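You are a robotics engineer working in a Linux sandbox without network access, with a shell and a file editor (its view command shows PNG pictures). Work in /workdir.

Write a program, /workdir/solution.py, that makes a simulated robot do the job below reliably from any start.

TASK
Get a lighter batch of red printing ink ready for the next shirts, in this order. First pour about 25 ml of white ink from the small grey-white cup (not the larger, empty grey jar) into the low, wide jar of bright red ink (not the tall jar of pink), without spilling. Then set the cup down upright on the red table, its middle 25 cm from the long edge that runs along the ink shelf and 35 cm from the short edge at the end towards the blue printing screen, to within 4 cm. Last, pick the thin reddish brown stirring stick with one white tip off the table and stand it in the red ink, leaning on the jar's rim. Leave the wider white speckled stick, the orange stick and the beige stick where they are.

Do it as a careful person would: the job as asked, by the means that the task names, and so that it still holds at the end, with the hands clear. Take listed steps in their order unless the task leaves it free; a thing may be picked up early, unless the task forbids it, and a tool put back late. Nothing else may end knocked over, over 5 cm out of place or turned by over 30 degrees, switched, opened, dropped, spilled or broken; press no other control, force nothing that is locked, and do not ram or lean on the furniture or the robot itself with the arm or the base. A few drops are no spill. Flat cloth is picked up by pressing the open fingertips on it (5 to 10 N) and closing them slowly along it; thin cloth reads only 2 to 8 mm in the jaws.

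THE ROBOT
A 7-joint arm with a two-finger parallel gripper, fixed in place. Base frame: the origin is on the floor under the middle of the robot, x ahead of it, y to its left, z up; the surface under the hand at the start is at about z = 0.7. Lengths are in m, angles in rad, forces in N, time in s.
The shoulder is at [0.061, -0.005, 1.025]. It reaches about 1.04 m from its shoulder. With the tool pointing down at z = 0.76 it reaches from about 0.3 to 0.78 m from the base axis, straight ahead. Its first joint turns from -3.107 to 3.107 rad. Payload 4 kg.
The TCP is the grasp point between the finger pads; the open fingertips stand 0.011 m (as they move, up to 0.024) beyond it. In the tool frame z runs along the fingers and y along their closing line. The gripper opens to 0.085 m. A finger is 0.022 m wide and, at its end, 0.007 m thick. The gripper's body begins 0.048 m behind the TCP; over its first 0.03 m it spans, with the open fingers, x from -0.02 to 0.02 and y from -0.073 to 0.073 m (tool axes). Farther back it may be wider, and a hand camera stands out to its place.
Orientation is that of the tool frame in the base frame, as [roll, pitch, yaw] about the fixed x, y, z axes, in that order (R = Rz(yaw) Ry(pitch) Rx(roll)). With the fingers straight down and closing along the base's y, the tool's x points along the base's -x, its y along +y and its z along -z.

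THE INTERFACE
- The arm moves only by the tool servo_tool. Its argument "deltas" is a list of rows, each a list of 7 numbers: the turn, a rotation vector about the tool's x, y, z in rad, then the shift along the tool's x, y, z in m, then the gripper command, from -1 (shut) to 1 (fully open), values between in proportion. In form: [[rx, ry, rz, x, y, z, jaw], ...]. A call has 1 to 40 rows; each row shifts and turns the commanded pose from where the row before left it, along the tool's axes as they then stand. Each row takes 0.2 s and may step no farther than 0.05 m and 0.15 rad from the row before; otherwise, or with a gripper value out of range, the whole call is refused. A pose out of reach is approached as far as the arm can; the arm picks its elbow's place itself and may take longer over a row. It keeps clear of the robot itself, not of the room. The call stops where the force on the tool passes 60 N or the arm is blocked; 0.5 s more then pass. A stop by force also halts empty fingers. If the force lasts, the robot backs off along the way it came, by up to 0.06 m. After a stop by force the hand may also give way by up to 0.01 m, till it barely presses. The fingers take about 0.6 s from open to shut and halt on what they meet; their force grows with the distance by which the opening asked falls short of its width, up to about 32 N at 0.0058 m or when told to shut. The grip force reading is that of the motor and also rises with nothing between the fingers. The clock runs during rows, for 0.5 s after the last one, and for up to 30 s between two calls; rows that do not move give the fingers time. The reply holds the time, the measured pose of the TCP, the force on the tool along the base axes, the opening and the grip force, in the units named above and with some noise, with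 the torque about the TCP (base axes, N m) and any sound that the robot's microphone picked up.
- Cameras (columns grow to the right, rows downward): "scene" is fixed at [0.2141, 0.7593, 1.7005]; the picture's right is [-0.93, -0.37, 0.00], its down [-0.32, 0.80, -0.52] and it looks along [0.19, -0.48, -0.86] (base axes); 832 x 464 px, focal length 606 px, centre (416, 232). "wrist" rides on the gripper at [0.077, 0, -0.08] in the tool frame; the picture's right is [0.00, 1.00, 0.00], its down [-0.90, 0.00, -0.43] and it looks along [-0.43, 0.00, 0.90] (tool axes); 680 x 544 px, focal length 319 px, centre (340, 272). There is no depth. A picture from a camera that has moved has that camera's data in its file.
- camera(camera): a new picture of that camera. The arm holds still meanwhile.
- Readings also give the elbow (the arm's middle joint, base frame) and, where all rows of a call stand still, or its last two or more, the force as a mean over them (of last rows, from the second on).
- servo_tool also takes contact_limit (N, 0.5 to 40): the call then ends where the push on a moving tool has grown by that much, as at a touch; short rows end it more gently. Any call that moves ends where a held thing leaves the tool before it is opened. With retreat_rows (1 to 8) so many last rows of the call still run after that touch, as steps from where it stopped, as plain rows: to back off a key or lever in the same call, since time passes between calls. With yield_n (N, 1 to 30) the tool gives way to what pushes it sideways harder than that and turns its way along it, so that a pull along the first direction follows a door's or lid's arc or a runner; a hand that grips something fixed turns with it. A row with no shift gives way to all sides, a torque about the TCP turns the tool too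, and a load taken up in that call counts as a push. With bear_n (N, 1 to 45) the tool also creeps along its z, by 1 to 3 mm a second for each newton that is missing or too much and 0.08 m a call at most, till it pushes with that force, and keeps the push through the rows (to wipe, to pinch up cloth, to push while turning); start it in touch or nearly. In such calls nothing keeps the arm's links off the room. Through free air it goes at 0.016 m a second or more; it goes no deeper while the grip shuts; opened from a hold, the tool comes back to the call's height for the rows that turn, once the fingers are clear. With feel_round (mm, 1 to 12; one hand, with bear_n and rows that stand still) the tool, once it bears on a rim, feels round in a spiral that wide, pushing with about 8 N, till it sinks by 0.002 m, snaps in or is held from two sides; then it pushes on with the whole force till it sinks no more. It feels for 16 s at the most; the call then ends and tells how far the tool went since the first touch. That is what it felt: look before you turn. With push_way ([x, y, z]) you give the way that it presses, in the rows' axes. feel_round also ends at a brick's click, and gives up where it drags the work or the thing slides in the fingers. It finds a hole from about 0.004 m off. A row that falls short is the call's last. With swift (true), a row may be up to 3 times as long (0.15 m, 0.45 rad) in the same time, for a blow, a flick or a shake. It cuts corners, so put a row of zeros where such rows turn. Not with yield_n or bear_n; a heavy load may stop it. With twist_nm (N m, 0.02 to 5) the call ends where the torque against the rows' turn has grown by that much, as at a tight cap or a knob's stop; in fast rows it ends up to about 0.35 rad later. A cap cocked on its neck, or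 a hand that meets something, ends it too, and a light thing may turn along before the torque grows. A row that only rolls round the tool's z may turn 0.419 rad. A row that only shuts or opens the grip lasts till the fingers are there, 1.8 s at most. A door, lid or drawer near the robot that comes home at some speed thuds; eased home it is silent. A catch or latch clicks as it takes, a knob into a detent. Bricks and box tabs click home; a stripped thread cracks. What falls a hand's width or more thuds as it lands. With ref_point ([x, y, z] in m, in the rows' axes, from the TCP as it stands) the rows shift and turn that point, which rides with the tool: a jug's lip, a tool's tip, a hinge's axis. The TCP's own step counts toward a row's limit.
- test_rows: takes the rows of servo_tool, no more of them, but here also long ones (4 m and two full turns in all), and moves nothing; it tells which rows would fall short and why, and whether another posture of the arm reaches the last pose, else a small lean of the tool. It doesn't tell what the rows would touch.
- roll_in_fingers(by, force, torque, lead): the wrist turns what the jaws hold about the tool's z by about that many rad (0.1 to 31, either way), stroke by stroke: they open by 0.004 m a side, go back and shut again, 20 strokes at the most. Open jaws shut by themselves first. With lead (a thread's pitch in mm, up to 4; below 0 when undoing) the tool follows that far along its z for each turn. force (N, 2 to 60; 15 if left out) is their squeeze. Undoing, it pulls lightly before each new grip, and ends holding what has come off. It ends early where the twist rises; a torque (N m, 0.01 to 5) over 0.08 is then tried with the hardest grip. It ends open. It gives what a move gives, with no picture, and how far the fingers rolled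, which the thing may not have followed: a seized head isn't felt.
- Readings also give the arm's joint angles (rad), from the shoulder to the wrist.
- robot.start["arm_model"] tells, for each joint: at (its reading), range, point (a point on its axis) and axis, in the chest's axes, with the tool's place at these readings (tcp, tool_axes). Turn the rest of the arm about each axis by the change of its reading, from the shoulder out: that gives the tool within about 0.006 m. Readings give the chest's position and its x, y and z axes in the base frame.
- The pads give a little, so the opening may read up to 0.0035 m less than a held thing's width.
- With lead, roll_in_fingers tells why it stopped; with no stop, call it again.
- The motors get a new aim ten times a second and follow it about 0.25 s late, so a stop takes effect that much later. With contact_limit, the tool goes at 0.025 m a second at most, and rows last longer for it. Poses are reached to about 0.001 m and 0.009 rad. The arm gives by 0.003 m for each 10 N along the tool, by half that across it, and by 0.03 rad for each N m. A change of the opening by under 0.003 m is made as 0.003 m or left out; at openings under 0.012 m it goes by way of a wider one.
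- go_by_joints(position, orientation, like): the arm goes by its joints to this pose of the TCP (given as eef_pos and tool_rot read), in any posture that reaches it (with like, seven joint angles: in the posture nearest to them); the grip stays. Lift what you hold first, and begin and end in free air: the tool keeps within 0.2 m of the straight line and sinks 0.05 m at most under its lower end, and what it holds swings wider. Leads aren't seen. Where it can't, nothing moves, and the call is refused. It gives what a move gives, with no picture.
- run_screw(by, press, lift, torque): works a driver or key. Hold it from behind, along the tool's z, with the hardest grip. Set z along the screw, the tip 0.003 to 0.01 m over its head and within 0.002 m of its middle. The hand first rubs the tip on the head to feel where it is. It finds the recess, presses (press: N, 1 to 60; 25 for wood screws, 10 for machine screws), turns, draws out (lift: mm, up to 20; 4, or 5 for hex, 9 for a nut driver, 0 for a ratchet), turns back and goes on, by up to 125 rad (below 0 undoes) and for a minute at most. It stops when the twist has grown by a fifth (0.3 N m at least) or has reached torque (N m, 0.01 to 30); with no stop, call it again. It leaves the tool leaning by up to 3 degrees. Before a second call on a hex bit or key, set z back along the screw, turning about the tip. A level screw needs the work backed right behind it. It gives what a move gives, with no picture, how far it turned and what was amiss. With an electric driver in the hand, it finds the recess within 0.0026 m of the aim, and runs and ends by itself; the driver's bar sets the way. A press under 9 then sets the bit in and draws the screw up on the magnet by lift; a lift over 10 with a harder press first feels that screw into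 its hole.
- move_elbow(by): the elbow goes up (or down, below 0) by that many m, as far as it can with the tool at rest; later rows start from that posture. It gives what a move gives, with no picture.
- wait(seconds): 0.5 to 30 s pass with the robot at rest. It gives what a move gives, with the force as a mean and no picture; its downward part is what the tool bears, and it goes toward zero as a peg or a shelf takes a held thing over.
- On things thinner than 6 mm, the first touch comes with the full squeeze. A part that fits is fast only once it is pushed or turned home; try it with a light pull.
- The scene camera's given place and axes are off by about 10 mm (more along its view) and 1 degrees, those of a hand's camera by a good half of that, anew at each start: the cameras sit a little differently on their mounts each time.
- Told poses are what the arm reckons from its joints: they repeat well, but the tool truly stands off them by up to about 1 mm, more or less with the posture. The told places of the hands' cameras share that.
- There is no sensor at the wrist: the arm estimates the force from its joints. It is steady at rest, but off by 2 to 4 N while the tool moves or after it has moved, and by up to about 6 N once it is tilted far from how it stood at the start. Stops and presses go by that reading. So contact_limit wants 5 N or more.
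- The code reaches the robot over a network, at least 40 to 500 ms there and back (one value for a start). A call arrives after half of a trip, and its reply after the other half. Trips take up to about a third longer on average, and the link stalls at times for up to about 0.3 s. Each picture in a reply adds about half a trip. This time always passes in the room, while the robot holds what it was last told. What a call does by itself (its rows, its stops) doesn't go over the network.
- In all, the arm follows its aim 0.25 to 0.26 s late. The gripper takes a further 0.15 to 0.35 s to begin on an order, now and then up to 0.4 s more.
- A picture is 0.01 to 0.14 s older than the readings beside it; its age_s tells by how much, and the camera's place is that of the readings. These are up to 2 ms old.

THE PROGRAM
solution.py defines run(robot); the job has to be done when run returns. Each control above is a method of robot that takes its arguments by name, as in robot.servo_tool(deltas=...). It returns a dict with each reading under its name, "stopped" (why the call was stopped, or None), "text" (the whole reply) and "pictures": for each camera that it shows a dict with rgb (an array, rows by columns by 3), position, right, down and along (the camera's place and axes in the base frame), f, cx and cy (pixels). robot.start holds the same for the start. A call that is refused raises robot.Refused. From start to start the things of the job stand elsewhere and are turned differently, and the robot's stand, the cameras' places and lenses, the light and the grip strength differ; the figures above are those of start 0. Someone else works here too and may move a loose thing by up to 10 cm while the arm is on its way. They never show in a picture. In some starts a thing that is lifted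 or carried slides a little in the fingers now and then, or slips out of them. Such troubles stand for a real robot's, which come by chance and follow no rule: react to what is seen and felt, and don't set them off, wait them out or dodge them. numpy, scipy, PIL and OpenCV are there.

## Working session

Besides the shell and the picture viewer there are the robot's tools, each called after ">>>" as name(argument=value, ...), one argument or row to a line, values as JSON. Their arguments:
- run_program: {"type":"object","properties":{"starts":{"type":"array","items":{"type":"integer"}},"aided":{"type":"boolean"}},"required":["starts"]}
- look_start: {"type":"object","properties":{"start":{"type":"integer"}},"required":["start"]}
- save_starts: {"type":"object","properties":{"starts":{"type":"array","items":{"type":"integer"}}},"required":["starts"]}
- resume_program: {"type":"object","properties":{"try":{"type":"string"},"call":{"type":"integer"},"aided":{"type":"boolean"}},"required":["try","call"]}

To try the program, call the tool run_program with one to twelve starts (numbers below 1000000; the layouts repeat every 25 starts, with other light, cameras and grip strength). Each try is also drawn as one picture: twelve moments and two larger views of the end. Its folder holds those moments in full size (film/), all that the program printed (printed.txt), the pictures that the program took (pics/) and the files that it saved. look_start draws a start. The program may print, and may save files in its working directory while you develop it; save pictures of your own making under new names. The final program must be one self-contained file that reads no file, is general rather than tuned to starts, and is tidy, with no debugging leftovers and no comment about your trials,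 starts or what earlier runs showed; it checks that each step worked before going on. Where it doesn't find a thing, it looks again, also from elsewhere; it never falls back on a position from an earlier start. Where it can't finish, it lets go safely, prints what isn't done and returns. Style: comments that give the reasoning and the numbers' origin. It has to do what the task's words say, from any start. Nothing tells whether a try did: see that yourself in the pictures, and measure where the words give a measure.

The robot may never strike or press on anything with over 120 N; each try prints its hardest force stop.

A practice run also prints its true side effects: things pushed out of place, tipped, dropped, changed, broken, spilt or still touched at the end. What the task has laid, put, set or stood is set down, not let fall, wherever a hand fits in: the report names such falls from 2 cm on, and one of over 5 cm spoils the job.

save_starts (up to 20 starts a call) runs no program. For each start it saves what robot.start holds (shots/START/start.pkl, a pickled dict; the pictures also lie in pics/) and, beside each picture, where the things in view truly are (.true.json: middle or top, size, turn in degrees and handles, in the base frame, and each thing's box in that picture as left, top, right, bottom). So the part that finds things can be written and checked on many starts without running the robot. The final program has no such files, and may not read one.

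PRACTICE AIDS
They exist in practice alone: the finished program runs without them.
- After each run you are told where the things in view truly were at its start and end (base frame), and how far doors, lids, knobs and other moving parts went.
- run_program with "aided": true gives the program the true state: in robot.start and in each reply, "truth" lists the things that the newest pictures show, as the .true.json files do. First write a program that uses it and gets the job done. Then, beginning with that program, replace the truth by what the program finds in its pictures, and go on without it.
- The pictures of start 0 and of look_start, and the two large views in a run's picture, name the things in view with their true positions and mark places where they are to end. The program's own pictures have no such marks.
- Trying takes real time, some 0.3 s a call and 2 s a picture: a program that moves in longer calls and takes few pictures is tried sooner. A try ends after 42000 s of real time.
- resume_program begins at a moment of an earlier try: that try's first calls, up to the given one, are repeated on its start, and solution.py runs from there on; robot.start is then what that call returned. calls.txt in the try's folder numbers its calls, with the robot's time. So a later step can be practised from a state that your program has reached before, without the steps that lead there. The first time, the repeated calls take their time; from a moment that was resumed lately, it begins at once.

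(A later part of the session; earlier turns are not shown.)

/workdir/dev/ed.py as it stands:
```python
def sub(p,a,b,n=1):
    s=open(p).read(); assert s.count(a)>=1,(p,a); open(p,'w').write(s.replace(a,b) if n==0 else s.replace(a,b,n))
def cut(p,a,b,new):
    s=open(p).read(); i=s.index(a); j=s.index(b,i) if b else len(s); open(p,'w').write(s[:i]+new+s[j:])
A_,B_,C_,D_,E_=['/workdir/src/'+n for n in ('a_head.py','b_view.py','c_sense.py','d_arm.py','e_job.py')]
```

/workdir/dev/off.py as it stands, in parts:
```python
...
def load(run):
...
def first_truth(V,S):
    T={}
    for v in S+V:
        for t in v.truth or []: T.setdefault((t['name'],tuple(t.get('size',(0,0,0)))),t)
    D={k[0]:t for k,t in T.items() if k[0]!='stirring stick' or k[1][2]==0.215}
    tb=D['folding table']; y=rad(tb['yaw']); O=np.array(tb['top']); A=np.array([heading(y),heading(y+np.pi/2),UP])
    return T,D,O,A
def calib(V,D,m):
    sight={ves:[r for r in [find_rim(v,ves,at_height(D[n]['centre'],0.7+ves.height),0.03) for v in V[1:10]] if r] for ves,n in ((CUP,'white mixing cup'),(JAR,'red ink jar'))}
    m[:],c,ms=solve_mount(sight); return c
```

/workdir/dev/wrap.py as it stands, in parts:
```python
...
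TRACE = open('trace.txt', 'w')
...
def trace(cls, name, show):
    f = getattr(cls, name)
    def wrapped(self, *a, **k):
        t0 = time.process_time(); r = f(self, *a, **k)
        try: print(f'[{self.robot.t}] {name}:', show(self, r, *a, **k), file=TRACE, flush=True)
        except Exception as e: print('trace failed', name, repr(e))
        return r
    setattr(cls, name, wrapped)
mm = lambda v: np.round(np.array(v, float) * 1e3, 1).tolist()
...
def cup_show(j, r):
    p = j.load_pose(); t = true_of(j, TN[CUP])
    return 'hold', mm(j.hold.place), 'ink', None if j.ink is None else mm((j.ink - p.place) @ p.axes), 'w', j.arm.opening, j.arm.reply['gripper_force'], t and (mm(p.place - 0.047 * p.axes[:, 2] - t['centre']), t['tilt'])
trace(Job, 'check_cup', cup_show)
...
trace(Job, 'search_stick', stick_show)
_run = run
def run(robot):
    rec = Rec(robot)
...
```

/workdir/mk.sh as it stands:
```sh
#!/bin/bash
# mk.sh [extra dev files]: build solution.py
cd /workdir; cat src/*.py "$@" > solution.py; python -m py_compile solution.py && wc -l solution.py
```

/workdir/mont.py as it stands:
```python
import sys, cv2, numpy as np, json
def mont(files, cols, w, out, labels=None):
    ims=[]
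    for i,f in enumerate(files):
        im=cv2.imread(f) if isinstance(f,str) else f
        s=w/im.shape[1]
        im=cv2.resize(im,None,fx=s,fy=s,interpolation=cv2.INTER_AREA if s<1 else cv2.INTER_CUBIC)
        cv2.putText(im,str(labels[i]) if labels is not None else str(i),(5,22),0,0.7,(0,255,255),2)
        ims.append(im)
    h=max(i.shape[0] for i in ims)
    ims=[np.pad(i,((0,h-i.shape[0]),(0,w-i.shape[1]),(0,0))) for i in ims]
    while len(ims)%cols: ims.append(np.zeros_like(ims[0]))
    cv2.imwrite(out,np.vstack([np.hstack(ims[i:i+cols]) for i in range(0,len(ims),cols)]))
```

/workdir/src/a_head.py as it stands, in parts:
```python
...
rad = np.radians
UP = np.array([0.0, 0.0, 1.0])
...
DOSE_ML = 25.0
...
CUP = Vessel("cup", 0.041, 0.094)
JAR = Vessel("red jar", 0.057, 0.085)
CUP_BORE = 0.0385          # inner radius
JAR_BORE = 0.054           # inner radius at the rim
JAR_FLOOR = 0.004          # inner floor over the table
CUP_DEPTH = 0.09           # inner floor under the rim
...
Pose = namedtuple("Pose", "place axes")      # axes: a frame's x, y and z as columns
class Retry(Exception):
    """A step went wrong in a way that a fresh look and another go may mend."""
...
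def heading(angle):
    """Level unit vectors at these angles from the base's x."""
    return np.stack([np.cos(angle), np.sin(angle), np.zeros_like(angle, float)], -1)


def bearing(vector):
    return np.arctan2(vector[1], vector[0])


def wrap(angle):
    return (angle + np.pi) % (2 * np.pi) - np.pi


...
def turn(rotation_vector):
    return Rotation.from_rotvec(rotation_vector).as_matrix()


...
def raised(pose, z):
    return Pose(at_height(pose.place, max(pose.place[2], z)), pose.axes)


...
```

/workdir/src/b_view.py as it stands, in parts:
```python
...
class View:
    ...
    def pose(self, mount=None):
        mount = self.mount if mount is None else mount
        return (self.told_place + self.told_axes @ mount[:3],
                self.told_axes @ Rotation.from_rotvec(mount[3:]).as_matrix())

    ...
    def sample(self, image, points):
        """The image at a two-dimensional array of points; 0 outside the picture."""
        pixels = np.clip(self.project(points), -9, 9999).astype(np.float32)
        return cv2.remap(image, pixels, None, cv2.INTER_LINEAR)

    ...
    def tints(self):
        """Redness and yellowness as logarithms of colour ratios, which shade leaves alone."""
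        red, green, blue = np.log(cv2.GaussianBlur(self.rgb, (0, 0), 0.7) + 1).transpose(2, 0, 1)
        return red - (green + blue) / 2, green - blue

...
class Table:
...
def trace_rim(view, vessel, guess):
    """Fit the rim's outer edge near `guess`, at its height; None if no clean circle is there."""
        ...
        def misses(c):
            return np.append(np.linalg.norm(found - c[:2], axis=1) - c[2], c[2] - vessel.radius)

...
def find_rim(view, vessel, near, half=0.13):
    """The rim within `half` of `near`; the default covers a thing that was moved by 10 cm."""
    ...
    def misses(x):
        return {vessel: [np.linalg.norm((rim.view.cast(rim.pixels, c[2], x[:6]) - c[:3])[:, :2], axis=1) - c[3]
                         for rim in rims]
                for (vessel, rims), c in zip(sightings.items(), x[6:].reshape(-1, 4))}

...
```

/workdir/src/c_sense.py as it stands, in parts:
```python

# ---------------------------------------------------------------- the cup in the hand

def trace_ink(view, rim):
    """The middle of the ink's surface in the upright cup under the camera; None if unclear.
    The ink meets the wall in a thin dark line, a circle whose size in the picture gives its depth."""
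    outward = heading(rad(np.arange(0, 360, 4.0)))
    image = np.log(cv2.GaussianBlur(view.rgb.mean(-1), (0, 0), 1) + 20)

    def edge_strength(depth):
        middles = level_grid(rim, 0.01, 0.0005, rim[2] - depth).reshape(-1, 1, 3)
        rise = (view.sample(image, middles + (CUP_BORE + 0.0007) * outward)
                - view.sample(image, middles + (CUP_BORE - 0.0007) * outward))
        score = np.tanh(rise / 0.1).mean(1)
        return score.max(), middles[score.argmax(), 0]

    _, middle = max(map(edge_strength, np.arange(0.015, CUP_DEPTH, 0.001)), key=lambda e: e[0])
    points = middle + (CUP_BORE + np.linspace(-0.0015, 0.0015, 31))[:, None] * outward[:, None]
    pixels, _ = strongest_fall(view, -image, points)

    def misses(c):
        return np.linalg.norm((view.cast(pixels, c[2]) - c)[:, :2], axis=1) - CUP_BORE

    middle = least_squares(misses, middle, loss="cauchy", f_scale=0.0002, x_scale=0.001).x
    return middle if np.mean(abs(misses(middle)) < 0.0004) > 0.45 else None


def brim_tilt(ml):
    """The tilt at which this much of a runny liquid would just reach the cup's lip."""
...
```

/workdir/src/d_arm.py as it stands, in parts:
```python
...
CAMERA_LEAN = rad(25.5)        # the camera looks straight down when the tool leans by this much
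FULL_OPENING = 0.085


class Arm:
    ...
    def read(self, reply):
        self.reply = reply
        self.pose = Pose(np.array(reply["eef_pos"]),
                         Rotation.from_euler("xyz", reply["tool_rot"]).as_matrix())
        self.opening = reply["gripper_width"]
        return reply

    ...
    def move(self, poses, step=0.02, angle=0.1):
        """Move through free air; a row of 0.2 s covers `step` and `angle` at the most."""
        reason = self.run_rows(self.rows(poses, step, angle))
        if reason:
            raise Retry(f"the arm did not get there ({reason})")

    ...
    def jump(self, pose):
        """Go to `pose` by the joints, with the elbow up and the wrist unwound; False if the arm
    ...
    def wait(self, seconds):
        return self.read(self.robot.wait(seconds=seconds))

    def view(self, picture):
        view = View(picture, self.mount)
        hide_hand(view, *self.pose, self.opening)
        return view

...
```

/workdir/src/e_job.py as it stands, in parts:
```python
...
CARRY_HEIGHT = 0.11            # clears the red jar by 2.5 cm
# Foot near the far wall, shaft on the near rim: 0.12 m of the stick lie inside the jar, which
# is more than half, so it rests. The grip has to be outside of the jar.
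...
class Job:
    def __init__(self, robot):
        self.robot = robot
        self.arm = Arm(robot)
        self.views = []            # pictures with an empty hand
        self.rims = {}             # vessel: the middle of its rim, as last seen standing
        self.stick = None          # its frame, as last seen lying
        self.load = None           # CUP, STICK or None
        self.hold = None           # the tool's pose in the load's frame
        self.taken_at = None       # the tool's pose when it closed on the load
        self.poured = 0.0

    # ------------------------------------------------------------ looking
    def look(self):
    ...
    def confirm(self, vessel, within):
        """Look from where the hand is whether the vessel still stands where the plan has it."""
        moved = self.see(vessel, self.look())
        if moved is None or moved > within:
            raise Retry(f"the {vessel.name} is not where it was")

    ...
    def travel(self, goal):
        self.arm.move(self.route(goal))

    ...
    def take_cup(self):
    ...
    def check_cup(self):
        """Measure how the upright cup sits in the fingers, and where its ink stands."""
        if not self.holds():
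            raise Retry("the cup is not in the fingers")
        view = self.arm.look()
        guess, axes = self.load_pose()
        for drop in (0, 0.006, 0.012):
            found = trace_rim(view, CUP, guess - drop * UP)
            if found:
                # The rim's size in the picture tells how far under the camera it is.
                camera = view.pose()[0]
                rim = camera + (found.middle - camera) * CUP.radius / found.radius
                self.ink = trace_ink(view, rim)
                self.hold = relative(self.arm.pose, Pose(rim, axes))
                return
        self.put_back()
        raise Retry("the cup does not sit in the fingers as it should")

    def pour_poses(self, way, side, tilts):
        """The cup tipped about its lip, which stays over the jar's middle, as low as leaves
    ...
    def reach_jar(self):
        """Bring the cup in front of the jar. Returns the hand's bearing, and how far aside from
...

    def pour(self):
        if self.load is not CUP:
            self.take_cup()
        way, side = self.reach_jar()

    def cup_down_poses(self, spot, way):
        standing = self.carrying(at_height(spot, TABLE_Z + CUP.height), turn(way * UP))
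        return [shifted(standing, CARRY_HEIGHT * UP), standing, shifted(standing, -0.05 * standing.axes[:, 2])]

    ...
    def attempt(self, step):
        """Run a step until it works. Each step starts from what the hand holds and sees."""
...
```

```bash
cd /workdir && cut -c1-110 runs/006_start0/printed.txt; cat dev/x_weigh.py; cat runs/011_start0/printed.txt | cut -c1-200
```

```text
grip 0.0795 19.0
w0 [1.73, -1.27, 1.26] [0.27, 0.38, 0.1] [0.3296, 0.4517, 0.8741] [1.862, 0.981, 0.984, 1.45]
w0 [1.72, -1.26, 1.25] [0.29, 0.37, 0.09] [0.3295, 0.4517, 0.8741] [1.862, 0.981, 0.984, 1.45]
w0 [0.98, -1.67, 0.55] [0.4, 0.22, 0.23] [0.33, 0.451, 0.875] [1.855, 0.979, 0.976, 1.442]
w0 [0.96, -1.67, 0.58] [0.39, 0.23, 0.25] [0.33, 0.451, 0.875] [1.855, 0.979, 0.976, 1.442]
w0 [0.57, -0.34, -0.39] [0.22, 0.14, -0.03] [0.3296, 0.4512, 0.8752] [1.852, 0.974, 0.97, 1.443]
w0 [0.57, -0.38, -0.4] [0.24, 0.13, -0.03] [0.3296, 0.4512, 0.8752] [1.852, 0.974, 0.97, 1.443]
64 [-2.23, -2.2, -2.19, -2.21, -2.2]
64 [1.42, -1.72, -0.95] [0.32, 0.22, 0.14] [0.3298, 0.4508, 0.8755] [1.859, 0.976, 0.976, 1.449]
64 [1.43, -1.7, -0.94] [0.3, 0.22, 0.15] [0.3298, 0.4508, 0.8755] [1.859, 0.976, 0.976, 1.449]
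68 [-2.42, -2.41, -2.44, -2.47, -2.45]
68 [-0.08, -1.08, 0.01] [0.11, -0.03, 0.19] [0.329, 0.4508, 0.8752] [1.854, 0.972, 0.969, 1.447]
68 [-0.05, -1.06, -0.01] [0.1, -0.05, 0.18] [0.329, 0.4508, 0.8752] [1.854, 0.972, 0.969, 1.447]
70 [-2.45, -2.47, -2.5, -2.49, -2.48]
70 [0.28, -1.34, -1.13] [0.22, 0.0, 0.13] [0.3295, 0.4515, 0.8752] [1.845, 0.963, 0.951, 1.445]
70 [0.28, -1.3, -1.17] [0.22, 0.0, 0.13] [0.3295, 0.4515, 0.8752] [1.845, 0.963, 0.951, 1.445]
72 [-3.12, -3.12, -3.13, -3.12, -3.08]
72 [0.24, -1.17, 2.19] [0.19, 0.25, 0.11] [0.3302, 0.4516, 0.8735] [1.84, 0.962, 0.935, 1.447]
72 [0.22, -1.19, 2.2] [0.2, 0.27, 0.09] [0.3302, 0.4516, 0.8735] [1.84, 0.962, 0.935, 1.447]
74 [-1.2, -1.21, -1.24, -1.2, -1.22]
74 [-0.03, -0.25, -1.07] [0.08, -0.21, 0.02] [0.3299, 0.4505, 0.8748] [1.84, 0.962, 0.935, 1.445]
74 [-0.03, -0.27, -1.06] [0.09, -0.23, 0.02] [0.3299, 0.4505, 0.8748] [1.84, 0.962, 0.935, 1.445]
76 [-3.7, -3.66, -3.62, -3.59, -3.57]
76 [0.19, -2.12, 0.29] [0.35, 0.14, 0.19] [0.3301, 0.4506, 0.8756] [1.831, 0.948, 0.916, 1.449]
76 [0.16, -2.11, 0.27] [0.36, 0.14, 0.17] [0.3301, 0.4506, 0.8756] [1.831, 0.948, 0.916, 1.449]
78 [-1.84, -1.83, -1.83, -1.82, -1.84]
78 [1.11, -0.34, -1.18] [0.14, 0.04, 0.12] [0.3298, 0.4504, 0.8752] [1.831, 0.949, 0.909, 1.447]
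78 [1.09, -0.36, -1.19] [0.14, 0.08, 0.13] [0.3298, 0.4504, 0.8752] [1.831, 0.949, 0.909, 1.447]
82 [-1.67, -1.61, -1.56, -1.53, -1.48]
82 [1.0, -0.35, -0.47] [0.17, 0.09, 0.1] [0.3292, 0.4507, 0.8753] [1.831, 0.949, 0.908, 1.447]
82 [0.96, -0.37, -0.47] [0.18, 0.07, 0.09] [0.3292, 0.4507, 0.8753] [1.831, 0.949, 0.908, 1.447]
stopped stopped in row 5: the force on the tool changed by as much as was asked; the commanded pose now lies o
grip 0.0851 0.1

def weigh(self, tag):
    """dev: hang the cup 1.5 mm over the table, open, and compare forces."""
    p = self.arm.pose
    a = self.arm.wait(8)['mean force']
    self.arm.jaw = 1.0; self.arm.run_rows([[0] * 6 + [1.0]]); self.arm.wait(0.5)
    b = self.arm.wait(8)['mean force']
    print('WEIGH', tag, np.round(np.subtract(b, a), 3), mm(self.arm.pose.place - p.place))
def _pour(self):
    self.locate(CUP)
    options = [(cost, self.grasp_poses(self.rims[CUP], way), way) for cost, way in self.ways(self.rims[CUP])]
    (above, behind, *_), way = self.choose(options, "take the cup", CUP)
    self.travel(above); self.confirm(CUP, 0.006); self.arm.feel([behind]); self.confirm(CUP, 0.006)
    _, behind, grasp, lifted = self.grasp_poses(self.rims[CUP], way)
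    self.arm.feel([behind, grasp])
    for k in range(2):
        self.close_on(CUP, Pose(self.rims[CUP], turn(way * UP)), 2 * CUP.radius - 0.006)
        self.check_cup(); print('ink', mm(self.load_pose().place[2] - self.ink[2]))
        self.arm.move([shifted(grasp, 0.003 * UP)], step=0.002)
        weigh(self, k); self.load = None
        self.arm.move([grasp], step=0.002)
    self.let_go()
def _run(robot):
    job = Job(robot); job.attempt(job.survey); job.attempt(lambda: _pour(job))
ink 56.7
WEIGH 0 [-0.91 -0.22  1.5 ] [0.4, -0.1, 0.6]
ink 57.1
WEIGH 1 [-0.54  0.14  0.85] [0.4, 0.7, 1.0]
end at 148.8 calls 54 low elbow 1.3009
```

```bash
cd /workdir && python3 - <<'E'
exec(open('dev/ed.py').read())
sub(A_,"JAR_BORE = 0.054           # inner radius at the rim\n","JAR_BORE = 0.053           # inner radius at the rim\nJAR_TAPER = 0.09           # what that shrinks by for each m of depth\n")
sub(C_,"# ---------------------------------------------------------------- the cup in the hand\n","# ---------------------------------------------------------------- the inks\n")
cut(C_,"def trace_ink(view, rim):","    outward = heading(rad(np.arange(0, 360, 4.0)))",'''def ink_in_cup(view, rim):
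    """The ml of ink in the upright cup under the camera; None if unclear. The ink meets the
    wall in a thin dark line, a circle whose size in the picture gives its depth."""
''')
sub(C_,"    return middle if np.mean(abs(misses(middle)) < 0.0004) > 0.45 else None\n",
'''    if np.mean(abs(misses(middle)) < 0.0004) < 0.45:
        return None
    return 1e6 * np.pi * CUP_BORE ** 2 * (CUP_DEPTH - rim[2] + middle[2])


def room_in_jar(view, rim):
    """The ml of space over the jar's ink; None if unclear. From the tipped hand the camera sees
    a dark crease where the ink meets the far wall. 25 ml lift it by 3 mm, or 7 pixels."""
    depths = np.arange(0.01, 0.065, 0.0001)
    radii = JAR_BORE - JAR_TAPER * depths
    outward = heading(bearing(rim - view.pose()[0]) + rad(np.arange(-50, 51, 1.0)))
    # The ink's edge is rounded, so the crease shows about 2 mm off the wall.
    wall = rim + (radii - 0.002)[:, None, None] * outward - depths[:, None, None] * UP
    # Summing slopes instead of brightnesses lets the white stream be left out without a trace.
    slope = ndimage.gaussian_filter1d(np.log(view.sample(view.rgb[..., 0], wall) + 10), 5, axis=0, order=1)
    red = ndimage.minimum_filter1d(view.sample(view.tints[0], wall) > 1.2, 21, axis=0)
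    shade = np.cumsum((slope * red).sum(1) / np.maximum(red.sum(1), 1))
    dip = ndimage.gaussian_filter1d(shade, 60) - ndimage.gaussian_filter1d(shade, 18)
    crease = dip.argmax()
    if dip[crease] < 0.05 or red[crease].mean() < 0.3:
        return None
    return 1e6 * np.pi * depths[crease] * np.mean([JAR_BORE, radii[crease]]) ** 2
''')
sub(E_,"        self.poured = 0.0\n","        self.fill = 0.0            # ml of white ink, the most that the cup was seen to hold\n        self.poured = 0.0\n")
sub(E_,"                self.ink = trace_ink(view, rim)\n","                self.fill = max(self.fill, ink_in_cup(view, rim) or 0)\n")
cut(E_,"    def pour(self):","    def cup_down_poses",'''    def tip(self, plan, tilt, after=0.0):
        """Tip or right the cup to this tilt, in one call with a pause of `after` seconds first."""
        tilts = np.linspace(self.tilt, tilt, int(abs(tilt - self.tilt) / 0.12) + 2)[1:]
        pause = [self.arm.pose] * round(after / ROW_TIME)
        self.tilt = tilt
        self.arm.move(pause + self.pour_poses(*plan, tilts), step=0.03, angle=0.14)

    def jar_room(self):
        room = room_in_jar(self.arm.look(), self.rims[JAR])
        if room is None:
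            raise Retry("the red ink's level cannot be made out")
        return room

    def trickle(self, plan, wanted):
        """Tip further until the ink runs, and watch the jar fill. Returns for how many seconds
        more it has to run to make up the wanted ml."""
        times, rooms = [], []
        while self.tilt < rad(92) and len(times) < 60:
            times.append(self.arm.reply["t"])
            rooms.append(self.jar_room())
            rate = 0
            if len(times) > 1:
                cycle = times[-1] - times[-2]
                rate = max((rooms[-2] - rooms[-1]) / cycle, 0.1)
                # The picture is 0.6 cycles old when the arm answers to it.
                seconds = (wanted - max(rooms) + rooms[-1]) / rate - 0.6 * cycle - RUN_ON
                if seconds < 0.7 * cycle:
                    return max(seconds, 0)
            self.tip(plan, self.tilt + (rad(2) if rate < SLOWEST_RUN else 0))
        return 0

    def pour(self):
        if self.poured > DOSE_ML - DOSE_SLACK:
            return
        if self.load is not CUP:
            self.take_cup()
        plan = self.reach_jar()
        if not self.fill:
            raise Retry("the white ink's level cannot be made out")
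        ready = brim_tilt(self.fill - self.poured) + rad(4)
        self.tilt = 0
        try:
            for tilt in (rad(30), ready):
                self.tip(plan, tilt)
                self.confirm(JAR, 0.008)
            room = self.poured + self.jar_room()
            self.tip(plan, ready + rad(10))
            seconds = self.trickle(plan, DOSE_ML - self.poured)
            self.tip(plan, ready, after=seconds)
            self.arm.wait(1)
            self.poured = room - self.jar_room()
        finally:
            self.tip(plan, 0)
        if self.poured <= DOSE_ML - DOSE_SLACK:
            raise Retry(f"only {self.poured:.0f} ml have run into the jar")

''')
sub(E_,"# Foot near the far wall,","""DOSE_SLACK = 5.0               # ml; a smaller shortfall is not worth the overshoot of topping up
SLOWEST_RUN = 2.0              # ml/s; under that the cup is tipped further
RUN_ON = 0.4                   # s for which the ink keeps coming once the cup turns back
# Foot near the far wall,""")
sub(D_,"FULL_OPENING = 0.085\n","FULL_OPENING = 0.085\nROW_TIME = 0.2\n")
sub('dev/wrap.py',"'ink', None if j.ink is None else mm((j.ink - p.place) @ p.axes),","'fill', round(j.fill),")
sub('dev/wrap.py',"_run = run\n","""trace(Job, 'jar_room', lambda j, r: (round(np.degrees(j.tilt), 1), round(r, 1), j.arm.reply['contact_force'][2], j.arm.opening))
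trace(Job, 'trickle', lambda j, r, *a: round(r, 2))
_ink = ink_in_cup
def ink_in_cup(view, rim):
    r = _ink(view, rim); print('   ink_in_cup', r and round(r, 1), file=TRACE); return r
_run = run
""")
E
cat > dev/x_scale.py <<'E'

RNG = np.random.default_rng(1); W = {}
def weigh(self, tag, home, n=160):
    out = []
    for k in range(n):
        a = Pose(home.place + RNG.normal(size=3) * 0.006, turn(RNG.normal(size=3) * 0.02) @ home.axes)
        self.arm.move([a, home], 0.015, 0.05)
        r = self.arm.wait(0.5); out.append(r['mean force'] + r['wrist_torque'])
        if k == 10 and time.time() - weigh.t0 > 300: break
    W[tag] = np.array(out); pickle.dump(W, open('w.pkl', 'wb'))
    print(tag, len(out), W[tag].mean(0).round(2), W[tag].std(0).round(2), 'real', round(time.time() - T0))
def big(self):
    plan = self.reach_jar(); self.tilt = 0
    for t in (30, 60): self.tip(plan, rad(t)); self.confirm(JAR, 0.008)
    r0 = self.jar_room(); self.tip(plan, rad(86)); t0 = self.robot.t; F = []
    while self.robot.t < t0 + 9:
        q = self.jar_room(); r = self.arm.wait(0.5); F.append((round(r['t'] - t0, 1), round(r0 - q), r['mean force'][2]))
    self.tip(plan, rad(60)); self.arm.wait(1); print('big', round(r0 - self.jar_room(), 1), F); self.tip(plan, 0)
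    self.arm.wait(4); self.check_cup()
def _run(robot):
    global T0; T0 = time.time()
    job = Job(robot); job.attempt(job.survey); job.attempt(job.take_cup); job.reach_jar(); home = job.arm.pose
    weigh.t0 = time.time(); weigh(job, 'full', home)
    job.attempt(job.pour); print('poured', job.poured, 'fill', job.fill); job.arm.wait(4); job.check_cup()
    big(job); job.travel(home); weigh.t0 = time.time(); weigh(job, 'less', home)
    job.attempt(job.set_cup_down); job.arm.jump(raised(home, 1.0)); job.travel(home); weigh.t0 = time.time(); weigh(job, 'none', home)
E
./mk.sh dev/wrap.py dev/x_scale.py; python3 -c "import solution"; cat > t30.py <<'E'
exec(open('dev/off.py').read())
for run in sys.argv[1:]:
    V,S,m=load(run); T,D,O,A=first_truth(V,S); c=calib(V,D,m)
    idx=[i for i,v in enumerate(V) if any(k in v.tag for k in ('base_look','flow_look','after_look'))][:-1]
    r2=trace_rim(V[idx[0]],JAR,c[JAR]); print([round(float(room_in_jar(V[i],r2.middle)),1) for i in idx], find_rim(V[idx[0]],JAR,c[JAR]) is not None)
E
python3 t30.py 013_start4 013_start27; rm -f trace.txt
```

```text
1357 solution.py
[268.8, 282.2, 284.5, 276.7, 272.0, 263.3, 262.5, 255.4, 253.0, 249.8, 241.1, 240.3, 240.3] True
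[275.1, 276.7, 267.3, 258.6, 257.8, 247.5, 245.9, 240.3, 237.9, 231.5, 229.9, 226.7, 222.6, 225.1, 224.3] True
```

>>> run_program(
  starts=[0,26],
  aided=true,
)

```text
start 0: the program ran to its end; ended at 794 s after 670 calls; force stops 0; side effects: white cup is still touched; picture: runs/014_start0/film.png
truly, at the start (base frame, m): white mixing cup middle [0.32, 0.492, 0.747], turned 142.0 degrees; red ink jar middle [0.452, 0.381, 0.743], turned 81.0 degrees; folding table top [0.474, 0.262, 0.7], turned -45.0 degrees; stirring stick middle [0.546, 0.037, 0.702], turned -45.0 degrees; red jar top [0.452, 0.381, 0.704], turned 81.0 degrees
truly, at the end (base frame, m): white mixing cup middle [0.407, 0.389, 0.857], turned 105.0 degrees; red ink jar middle [0.452, 0.381, 0.743], turned 81.0 degrees; folding table top [0.474, 0.262, 0.7], turned -45.0 degrees; stirring stick middle [0.546, 0.037, 0.702], turned -45.0 degrees; pink jar middle [0.54, 0.549, 0.778], turned -45.0 degrees; stirring stick middle [0.637, 0.507, 0.811], turned 179.0 degrees; green jar middle [0.636, 0.491, 0.78], turned -45.0 degrees; paper sheet middle [0.186, 0.359, 0.7], its own corners [[0.096, 0.279, 0.7], [0.246, 0.255, 0.7], [0.275, 0.439, 0.7], [0.125, 0.462, 0.7]], 100% lying open; empty grey jar middle [0.338, 0.642, 0.766], turned -45.0 degrees; sponge middle [0.168, 0.359, 0.718]; blue jar middle [0.737, 0.448, 0.778], turned -45.0 degrees; open mixing tub middle [0.081, 0.541, 0.748], turned -45.0 degrees; stirring stick middle [0.775, 0.342, 0.757], turned -86.0 degrees; yellow mixing cup middle [0.818, 0.346, 0.729], turned -45.0 degrees
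full 160 [ 0.75 -1.46 -0.95  0.19  0.13  0.12] [0.79 0.92 0.85 0.12 0.14 0.1 ] real 749
Setback: only -3 ml have run into the jar.
Setback: only -2 ml have run into the jar.
Setback: only -3 ml have run into the jar.
Setback: only -2 ml have run into the jar.
Setback: only -3 ml have run into the jar.
Setback: only -2 ml have run into the jar.
Setback: only -5 ml have run into the jar.
Setback: only -7 ml have run into the jar.
Traceback (most recent call last):
  File "solution.py", line 1328, in run
    try: _run(rec)
         ~~~~^^^^^
  File "solution.py", line 1355, in _run
    job.attempt(job.pour); print('poured', job.poured, 'fill', job.fill); job.arm.wait(4); job.check_cup()
    ~~~~~~~~~~~^^^^^^^^^^
  File "solution.py", line 1242, in attempt
    raise GiveUp(reason)
<run_path>.GiveUp: only -7 ml have run into the jar
end at 794.2 calls 660 low elbow 1.058

start 26: the program ran to its end; ended at 1361 s after 1069 calls; force stops 0; side effects: none; picture: runs/014_start26/film.png
truly, at the start (base frame, m): white mixing cup middle [0.342, 0.516, 0.747], turned -41.0 degrees; red ink jar middle [0.418, 0.387, 0.743], turned -141.0 degrees; folding table top [0.403, 0.333, 0.7], turned -45.0 degrees; stirring stick middle [0.475, 0.108, 0.702], turned -45.0 degrees; oil pouch middle [0.739, 0.198, 0.802], turned -45.0 degrees
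truly, at the end (base frame, m): white mixing cup middle [0.586, 0.346, 0.747], turned -37.0 degrees; red ink jar middle [0.418, 0.387, 0.743], turned -141.0 degrees; folding table top [0.403, 0.333, 0.7], turned -45.0 degrees; stirring stick middle [0.475, 0.108, 0.702], turned -45.0 degrees; red jar top [0.418, 0.387, 0.704], turned -141.0 degrees; paper sheet middle [0.115, 0.429, 0.7], its own corners [[0.026, 0.349, 0.7], [0.176, 0.326, 0.7], [0.205, 0.509, 0.7], [0.055, 0.533, 0.7]], 100% lying open; sponge middle [0.097, 0.429, 0.718]; pink jar middle [0.469, 0.62, 0.778], turned -45.0 degrees; empty grey jar middle [0.267, 0.713, 0.766], turned -45.0 degrees; stirring stick middle [0.566, 0.577, 0.811], turned 179.0 degrees; green jar middle [0.565, 0.562, 0.78], turned -45.0 degrees; open mixing tub middle [0.01, 0.612, 0.748], turned -45.0 degrees; blue jar middle [0.667, 0.519, 0.778], turned -45.0 degrees; flat stick middle [-0.074, 0.588, 0.702], turned 46.0 degrees; stirring stick middle [0.704, 0.413, 0.757], turned -86.0 degrees
full 160 [-0.78  0.58 -0.54 -0.1   0.15 -0.11] [0.55 0.56 0.55 0.13 0.13 0.11] real 707
poured 26.12094127253775 fill 164.27923424994594
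big -1.6 [(1.6, -19, -1.52), (3.2, -21, -1.41), (4.8, -21, -1.35), (6.4, -21, -1.33), (8.0, -21, -1.29), (9.6, -21, -1.27)]
less 160 [-0.82  0.54  0.09 -0.14  0.18 -0.11] [0.55 0.57 0.59 0.12 0.14 0.11] real 2853
none 160 [-0.89  0.78  1.55 -0.17  0.23 -0.13] [0.53 0.55 0.55 0.12 0.13 0.12] real 3453
end at 1361.0 calls 1065 low elbow 1.2209
```

```bash
cd /workdir; grep -E "jar_room|trickle|ink_in|choose" runs/014_start0/trace.txt | head -60 | sed 's/np.float64//g' | cut -c1-130; echo; grep -E "jar_room|trickle|ink_in|choose" runs/014_start26/trace.txt | sed 's/np.float64//g' | cut -c1-130
```

```text
[72.0] choose: ('take the cup', [47], 'az', 58, 'room', 35.8, 'stretch', 0.0)
   ink_in_cup 154.1
   ink_in_cup 153.1
[91.7] choose: ('pour', [10, -20], 'az', 44, 'room', 26.3, 'stretch', 0.0)
   ink_in_cup 155.8
[507.0] choose: ('pour', [10, -20], 'az', 44, 'room', 26.9, 'stretch', 0.0)
   ink_in_cup 155.2
[515.0] jar_room: ((60.6), (266.5), -2.2, 0.0795)
[517.0] jar_room: ((70.6), (275.9), -2.7, 0.0795)
[518.4] jar_room: ((72.6), (276.7), -1.8, 0.0795)
[519.8] jar_room: ((74.6), (278.3), -2.2, 0.0795)
[521.2] jar_room: ((76.6), (279.8), -1.0, 0.0795)
[522.6] jar_room: ((78.6), (278.3), -2.2, 0.0795)
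[524.0] jar_room: ((80.6), (278.3), -1.7, 0.0795)
[525.4] jar_room: ((82.6), (280.6), -0.9, 0.0795)
[526.8] jar_room: ((84.6), (286.9), -3.0, 0.0795)
[528.2] jar_room: ((86.6), (283.8), -0.6, 0.0795)
[529.6] jar_room: ((86.6), (286.9), -1.0, 0.0795)
[531.0] jar_room: ((88.6), (285.3), -0.6, 0.0795)
[532.4] jar_room: ((90.6), (286.1), -1.9, 0.0795)
[533.8] trickle: 0
[537.5] jar_room: ((60.6), (269.6), -0.3, 0.0795)
[543.2] choose: ('pour', [10, -20], 'az', 44, 'room', 26.7, 'stretch', 0.0)
   ink_in_cup 71.6
[551.9] jar_room: ((60.2), (267.3), -1.6, 0.0795)
[553.9] jar_room: ((70.2), (278.3), -0.4, 0.0795)
[555.3] jar_room: ((72.2), (278.3), 0.1, 0.0795)
[556.7] jar_room: ((74.2), (278.3), -1.0, 0.0795)
[558.2] jar_room: ((76.2), (280.6), -1.5, 0.0795)
[559.6] jar_room: ((78.2), (282.2), -1.1, 0.0795)
[561.0] jar_room: ((80.2), (284.5), -1.1, 0.0795)
[562.4] jar_room: ((82.2), (284.5), -2.0, 0.0795)
[563.8] jar_room: ((84.2), (286.9), -2.3, 0.0795)
[565.1] jar_room: ((86.2), (286.1), -1.7, 0.0795)
[566.5] jar_room: ((88.2), (290.0), -0.6, 0.0795)
[567.9] jar_room: ((90.2), (289.2), -1.0, 0.0795)
[569.3] trickle: 0
[573.0] jar_room: ((60.2), (266.5), -1.0, 0.0795)
[578.7] choose: ('pour', [10, -20], 'az', 44, 'room', 26.7, 'stretch', 0.0)
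   ink_in_cup 68.9
[587.3] jar_room: ((60.3), (268.0), -1.5, 0.0795)
[589.3] jar_room: ((70.3), (279.1), -1.0, 0.0795)
[590.7] jar_room: ((72.3), (278.3), -1.3, 0.0795)
[592.1] jar_room: ((74.3), (283.8), -0.2, 0.0795)
[593.5] jar_room: ((76.3), (283.8), -2.0, 0.0795)
[594.9] jar_room: ((78.3), (284.5), -2.3, 0.0795)
[596.3] jar_room: ((80.3), (286.1), -1.6, 0.0795)
[597.8] jar_room: ((82.3), (286.1), -1.3, 0.0795)
[599.1] jar_room: ((84.3), (286.1), -0.5, 0.0795)
[600.5] jar_room: ((86.3), (289.2), -2.0, 0.0795)
[602.1] jar_room: ((88.3), (289.2), -0.9, 0.0795)
[603.5] jar_room: ((90.3), (292.3), -1.5, 0.0795)
[605.0] trickle: 0
[608.7] jar_room: ((60.3), (268.8), 0.2, 0.0795)
[614.5] choose: ('pour', [10, -20], 'az', 44, 'room', 27.1, 'stretch', 0.0)
   ink_in_cup 70.6
[623.3] jar_room: ((60.2), (268.8), -0.5, 0.0795)
[625.3] jar_room: ((70.2), (276.7), -1.5, 0.0795)
[626.7] jar_room: ((72.2), (279.1), -1.0, 0.0795)
[628.1] jar_room: ((74.2), (282.2), -0.2, 0.0795)

[71.0] choose: ('take the cup', [27], 'az', 58, 'room', 30.2, 'stretch', 0.0)
   ink_in_cup 164.3
   ink_in_cup 162.7
[89.1] choose: ('pour', [-17, 0], 'az', 47, 'room', 32.7, 'stretch', 0.0)
   ink_in_cup 162.8
[485.5] choose: ('pour', [-17, 0], 'az', 47, 'room', 32.0, 'stretch', 0.0)
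   ink_in_cup 164.3
[493.1] jar_room: ((59.5), (272.0), -2.4, 0.0792)
[494.9] jar_room: ((69.5), (281.4), -1.5, 0.0792)
[496.2] jar_room: ((71.5), (283.8), -2.0, 0.0792)
[497.5] jar_room: ((73.5), (282.2), -2.0, 0.0792)
[498.8] jar_room: ((75.5), (276.7), -2.3, 0.0792)
[500.1] jar_room: ((75.5), (268.0), -2.5, 0.0792)
[500.1] trickle: 0.22
[503.7] jar_room: ((59.5), (245.9), -1.6, 0.0792)
   ink_in_cup None
[511.3] choose: ('pour', [-17, 0], 'az', 47, 'room', 32.1, 'stretch', 0.0)
   ink_in_cup None
[520.7] jar_room: ((60.0), (237.9), -2.4, 0.0792)
[523.1] jar_room: ((86.0), (257.0), -1.7, 0.0792)
[524.7] jar_room: ((86.0), (258.6), -1.5, 0.0792)
[526.3] jar_room: ((86.0), (259.4), -1.3, 0.0792)
[527.9] jar_room: ((86.0), (259.4), -1.3, 0.0792)
[529.5] jar_room: ((86.0), (258.6), -1.3, 0.0792)
[531.1] jar_room: ((86.0), (258.6), -1.4, 0.0792)
[535.9] jar_room: ((60.0), (239.5), -3.1, 0.0792)
   ink_in_cup None
[941.2] choose: ('set the cup down', [[0.0, 0.0, 0.0], 31], 'az', 31, 'room', 24.2, 'stretch', 0.0)
   ink_in_cup 163.8
   ink_in_cup 164.7
```

```bash
cd /workdir && cat > t31.py <<'E'
exec(open('dev/off.py').read())
from mont import *
ims=[];lab=[]
for run,ks in (('014_start0',(0,1,5,9,12,13)),('014_start26',(0,1,5,8,12,15))):
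    V,S,m=load(run)
    idx=[i for i,v in enumerate(V) if 'jar_room' in v.tag]
    for k in ks:
        ims.append(V[idx[k]].rgb[:480,80:600,::-1].astype(np.uint8)); lab.append(f'{run[-2:]} #{k}')
mont(ims,4,480,'v/a.png',lab)
E
python3 t31.py
```

```text
Traceback (most recent call last):
  File "/workdir/t31.py", line 8, in <module>
    ims.append(V[idx[k]].rgb[:480,80:600,::-1].astype(np.uint8)); lab.append(f'{run[-2:]} #{k}')
                 ~~~^^^
IndexError: list index out of range
```

View /workdir/v/a.png

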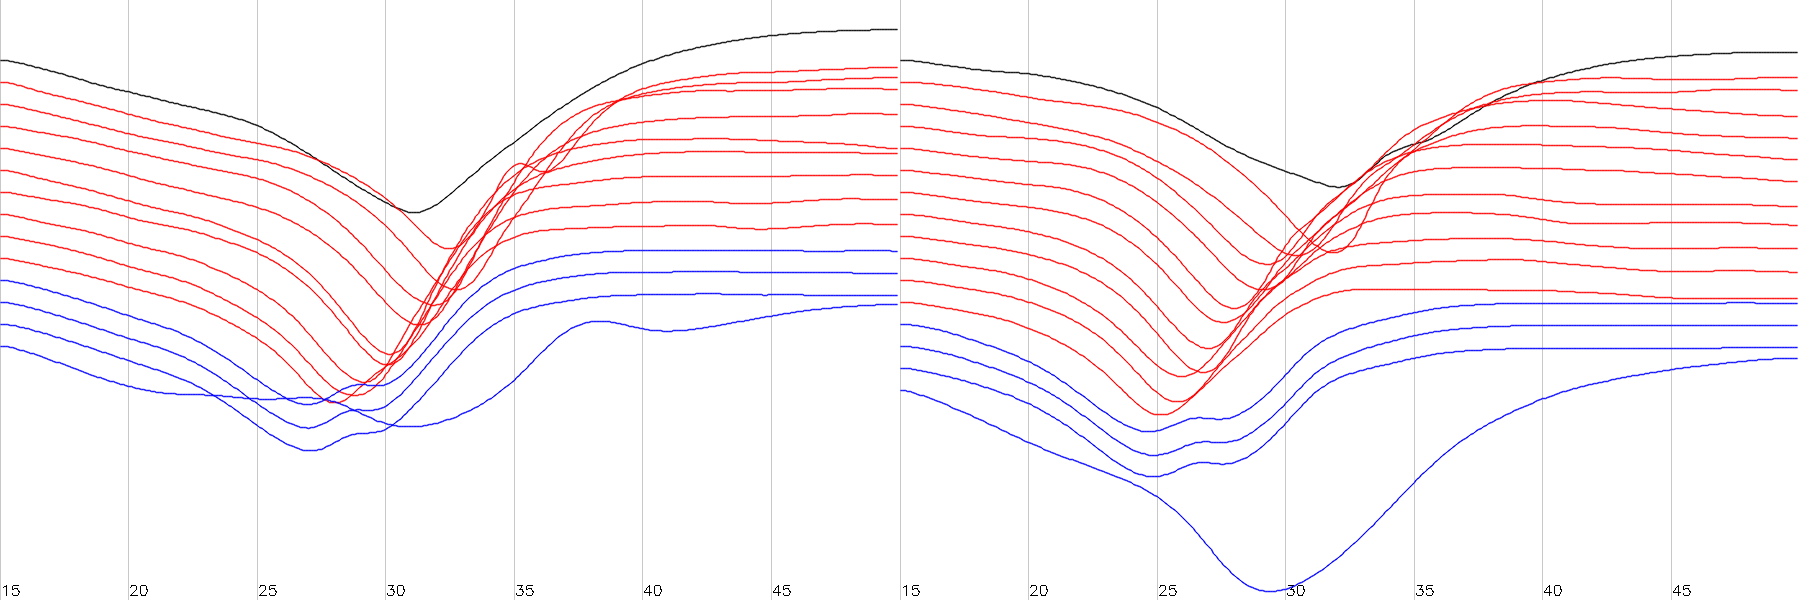

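```bash
cd /workdir && sed -i 's/(0,1,5,8,12,15)/(0,5,6,8,9,13)/; s/(0,1,5,9,12,13)/(0,3,6,9,12,13)/' t31.py && python3 t31.py
```

```text
(no output)
```

View /workdir/v/a.png

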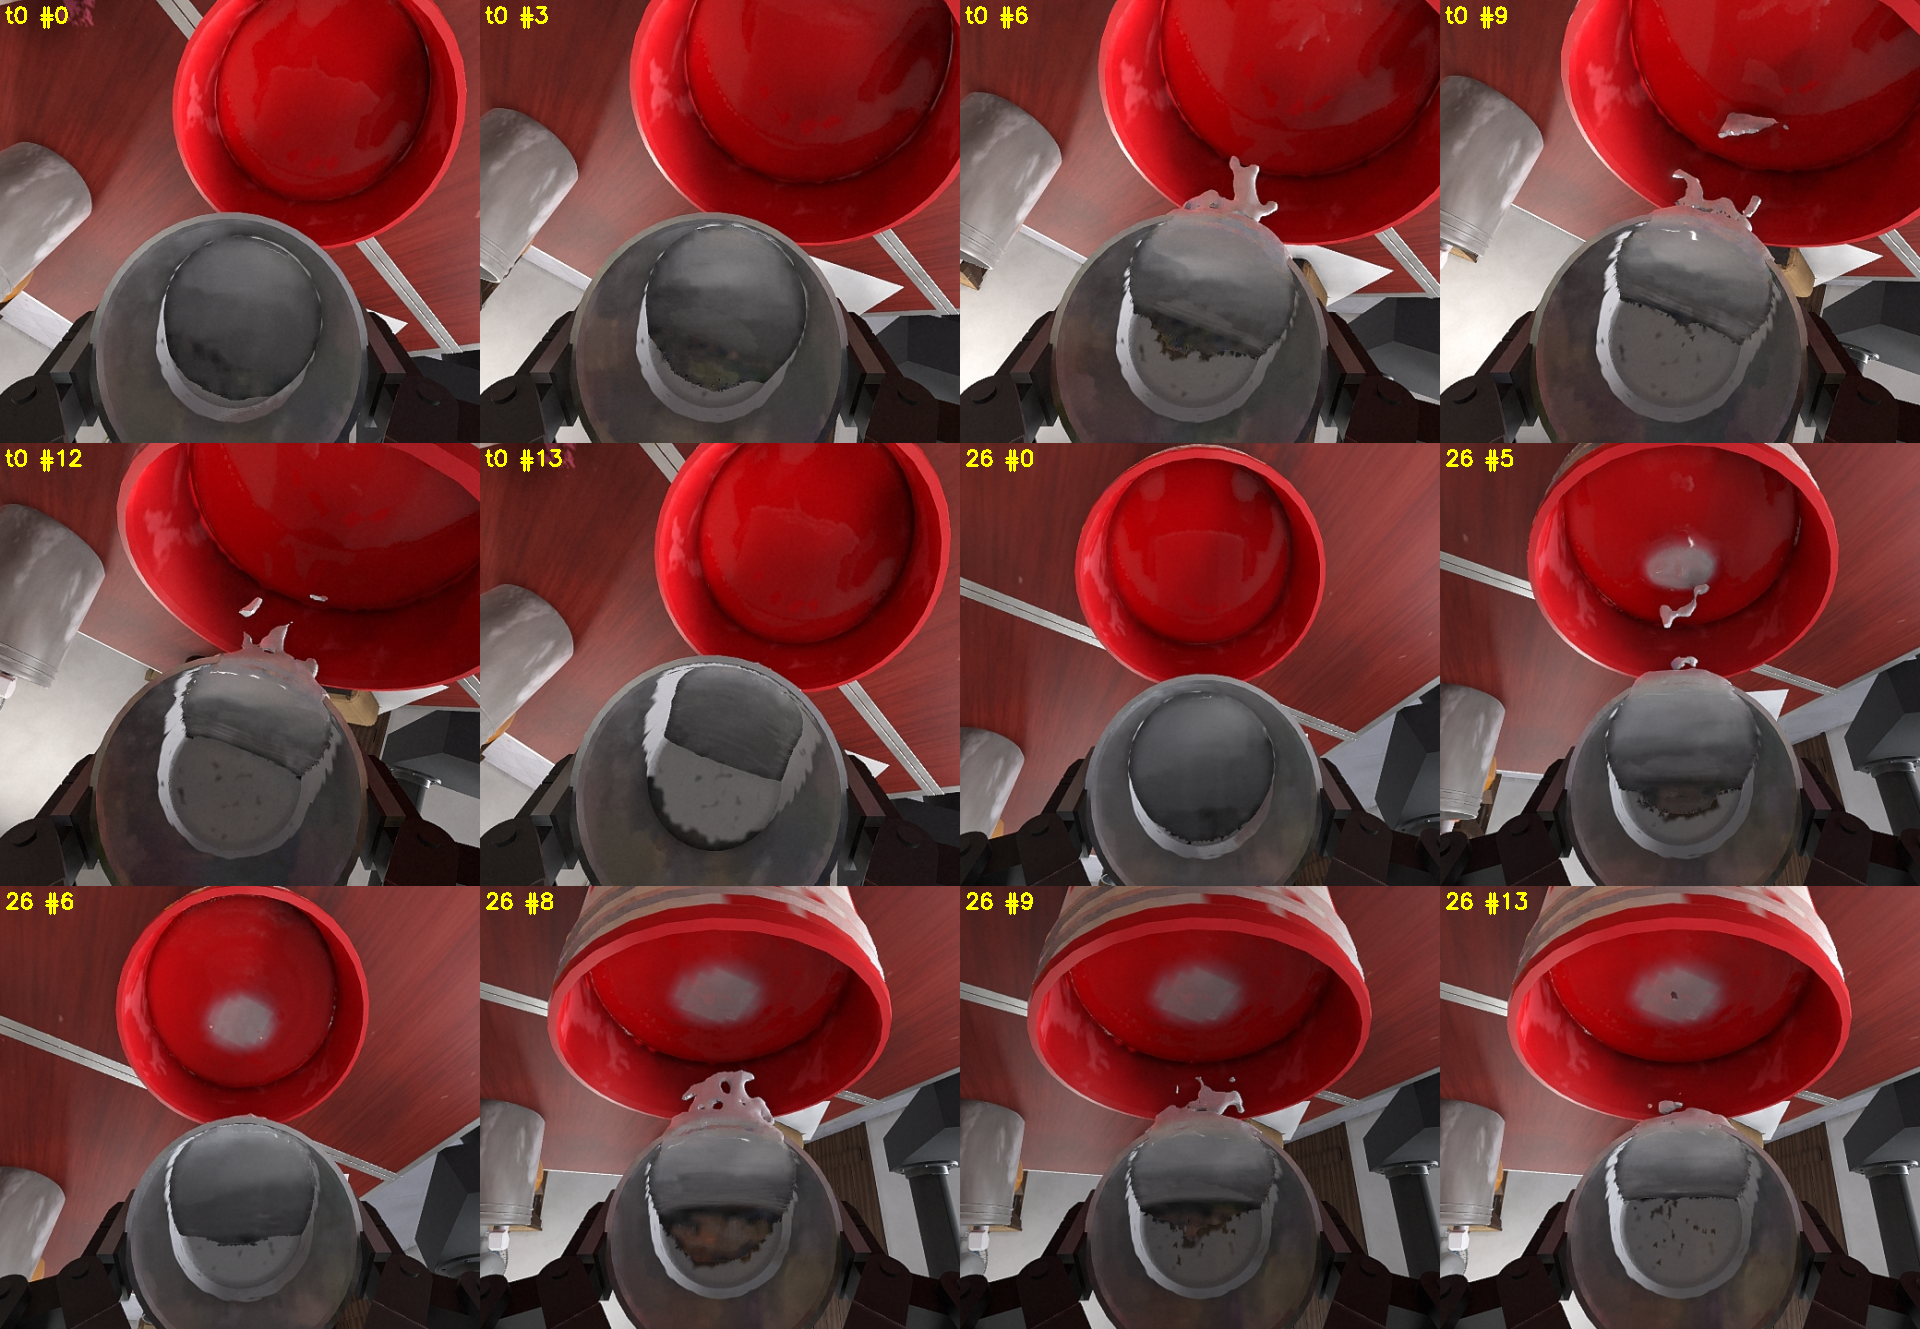

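```bash
cd /workdir && cat > t32.py <<'E'
exec(open('dev/off.py').read())
from mont import *
W=pickle.load(open('runs/014_start26/w.pkl','rb'))
C=sum(np.cov(w.T) for w in W.values())/3; Ci=np.linalg.inv(C)
for a,b in (('full','less'),('less','none'),('full','none')):
    d=W[b].mean(0)-W[a].mean(0); s=np.array([0,0,1,0,0,0.]); print(a,b,d.round(3),'gls',(s@Ci@d/(s@Ci@s)).round(3),'+-',np.sqrt(2/160/(s@Ci@s)).round(3))
ims=[];lab=[]
for run in ('014_start26','014_start0','013_start4','013_start27'):
    V,S,m=load(run)
    idx=[i for i,v in enumerate(V) if 'check_cup' in v.tag]; print(idx)
    for i in {'014_start26':[idx[3],idx[4],idx[5],idx[6],idx[7]],'014_start0':idx[4:6],'013_start4':idx[2:5],'013_start27':idx[2:4]}[run]:
        ims.append(V[i].rgb[220:500,200:480,::-1].astype(np.uint8)); lab.append(f'{run[-2:]} #{i}')
mont(ims,4,480,'v/a.png',lab)
E
python3 t32.py
```

```text
full less [-0.039 -0.045  0.63  -0.034  0.024 -0.001] gls 0.601 +- 0.055
less none [-0.064  0.245  1.464 -0.034  0.053 -0.018] gls 1.346 +- 0.055
full none [-0.103  0.2    2.094 -0.068  0.077 -0.019] gls 1.948 +- 0.055
[15, 16, 17, 19, 30, 31, 43, 44, 45]
[15, 16, 17, 19, 37, 54, 71, 88, 105, 123, 140]
[16, 17, 18, 35, 36, 37, 38]Traceback (most recent call last):
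  File "/workdir/t32.py", line 11, in <module>
    for i in {'014_start26':[idx[3],idx[4],idx[5],idx[6],idx[7]],'014_start0':idx[4:6],'013_start4':idx[2:5],'013_start27':idx[2:4]}[run]:
                                                         ~~~^^^
IndexError: list index out of range
```

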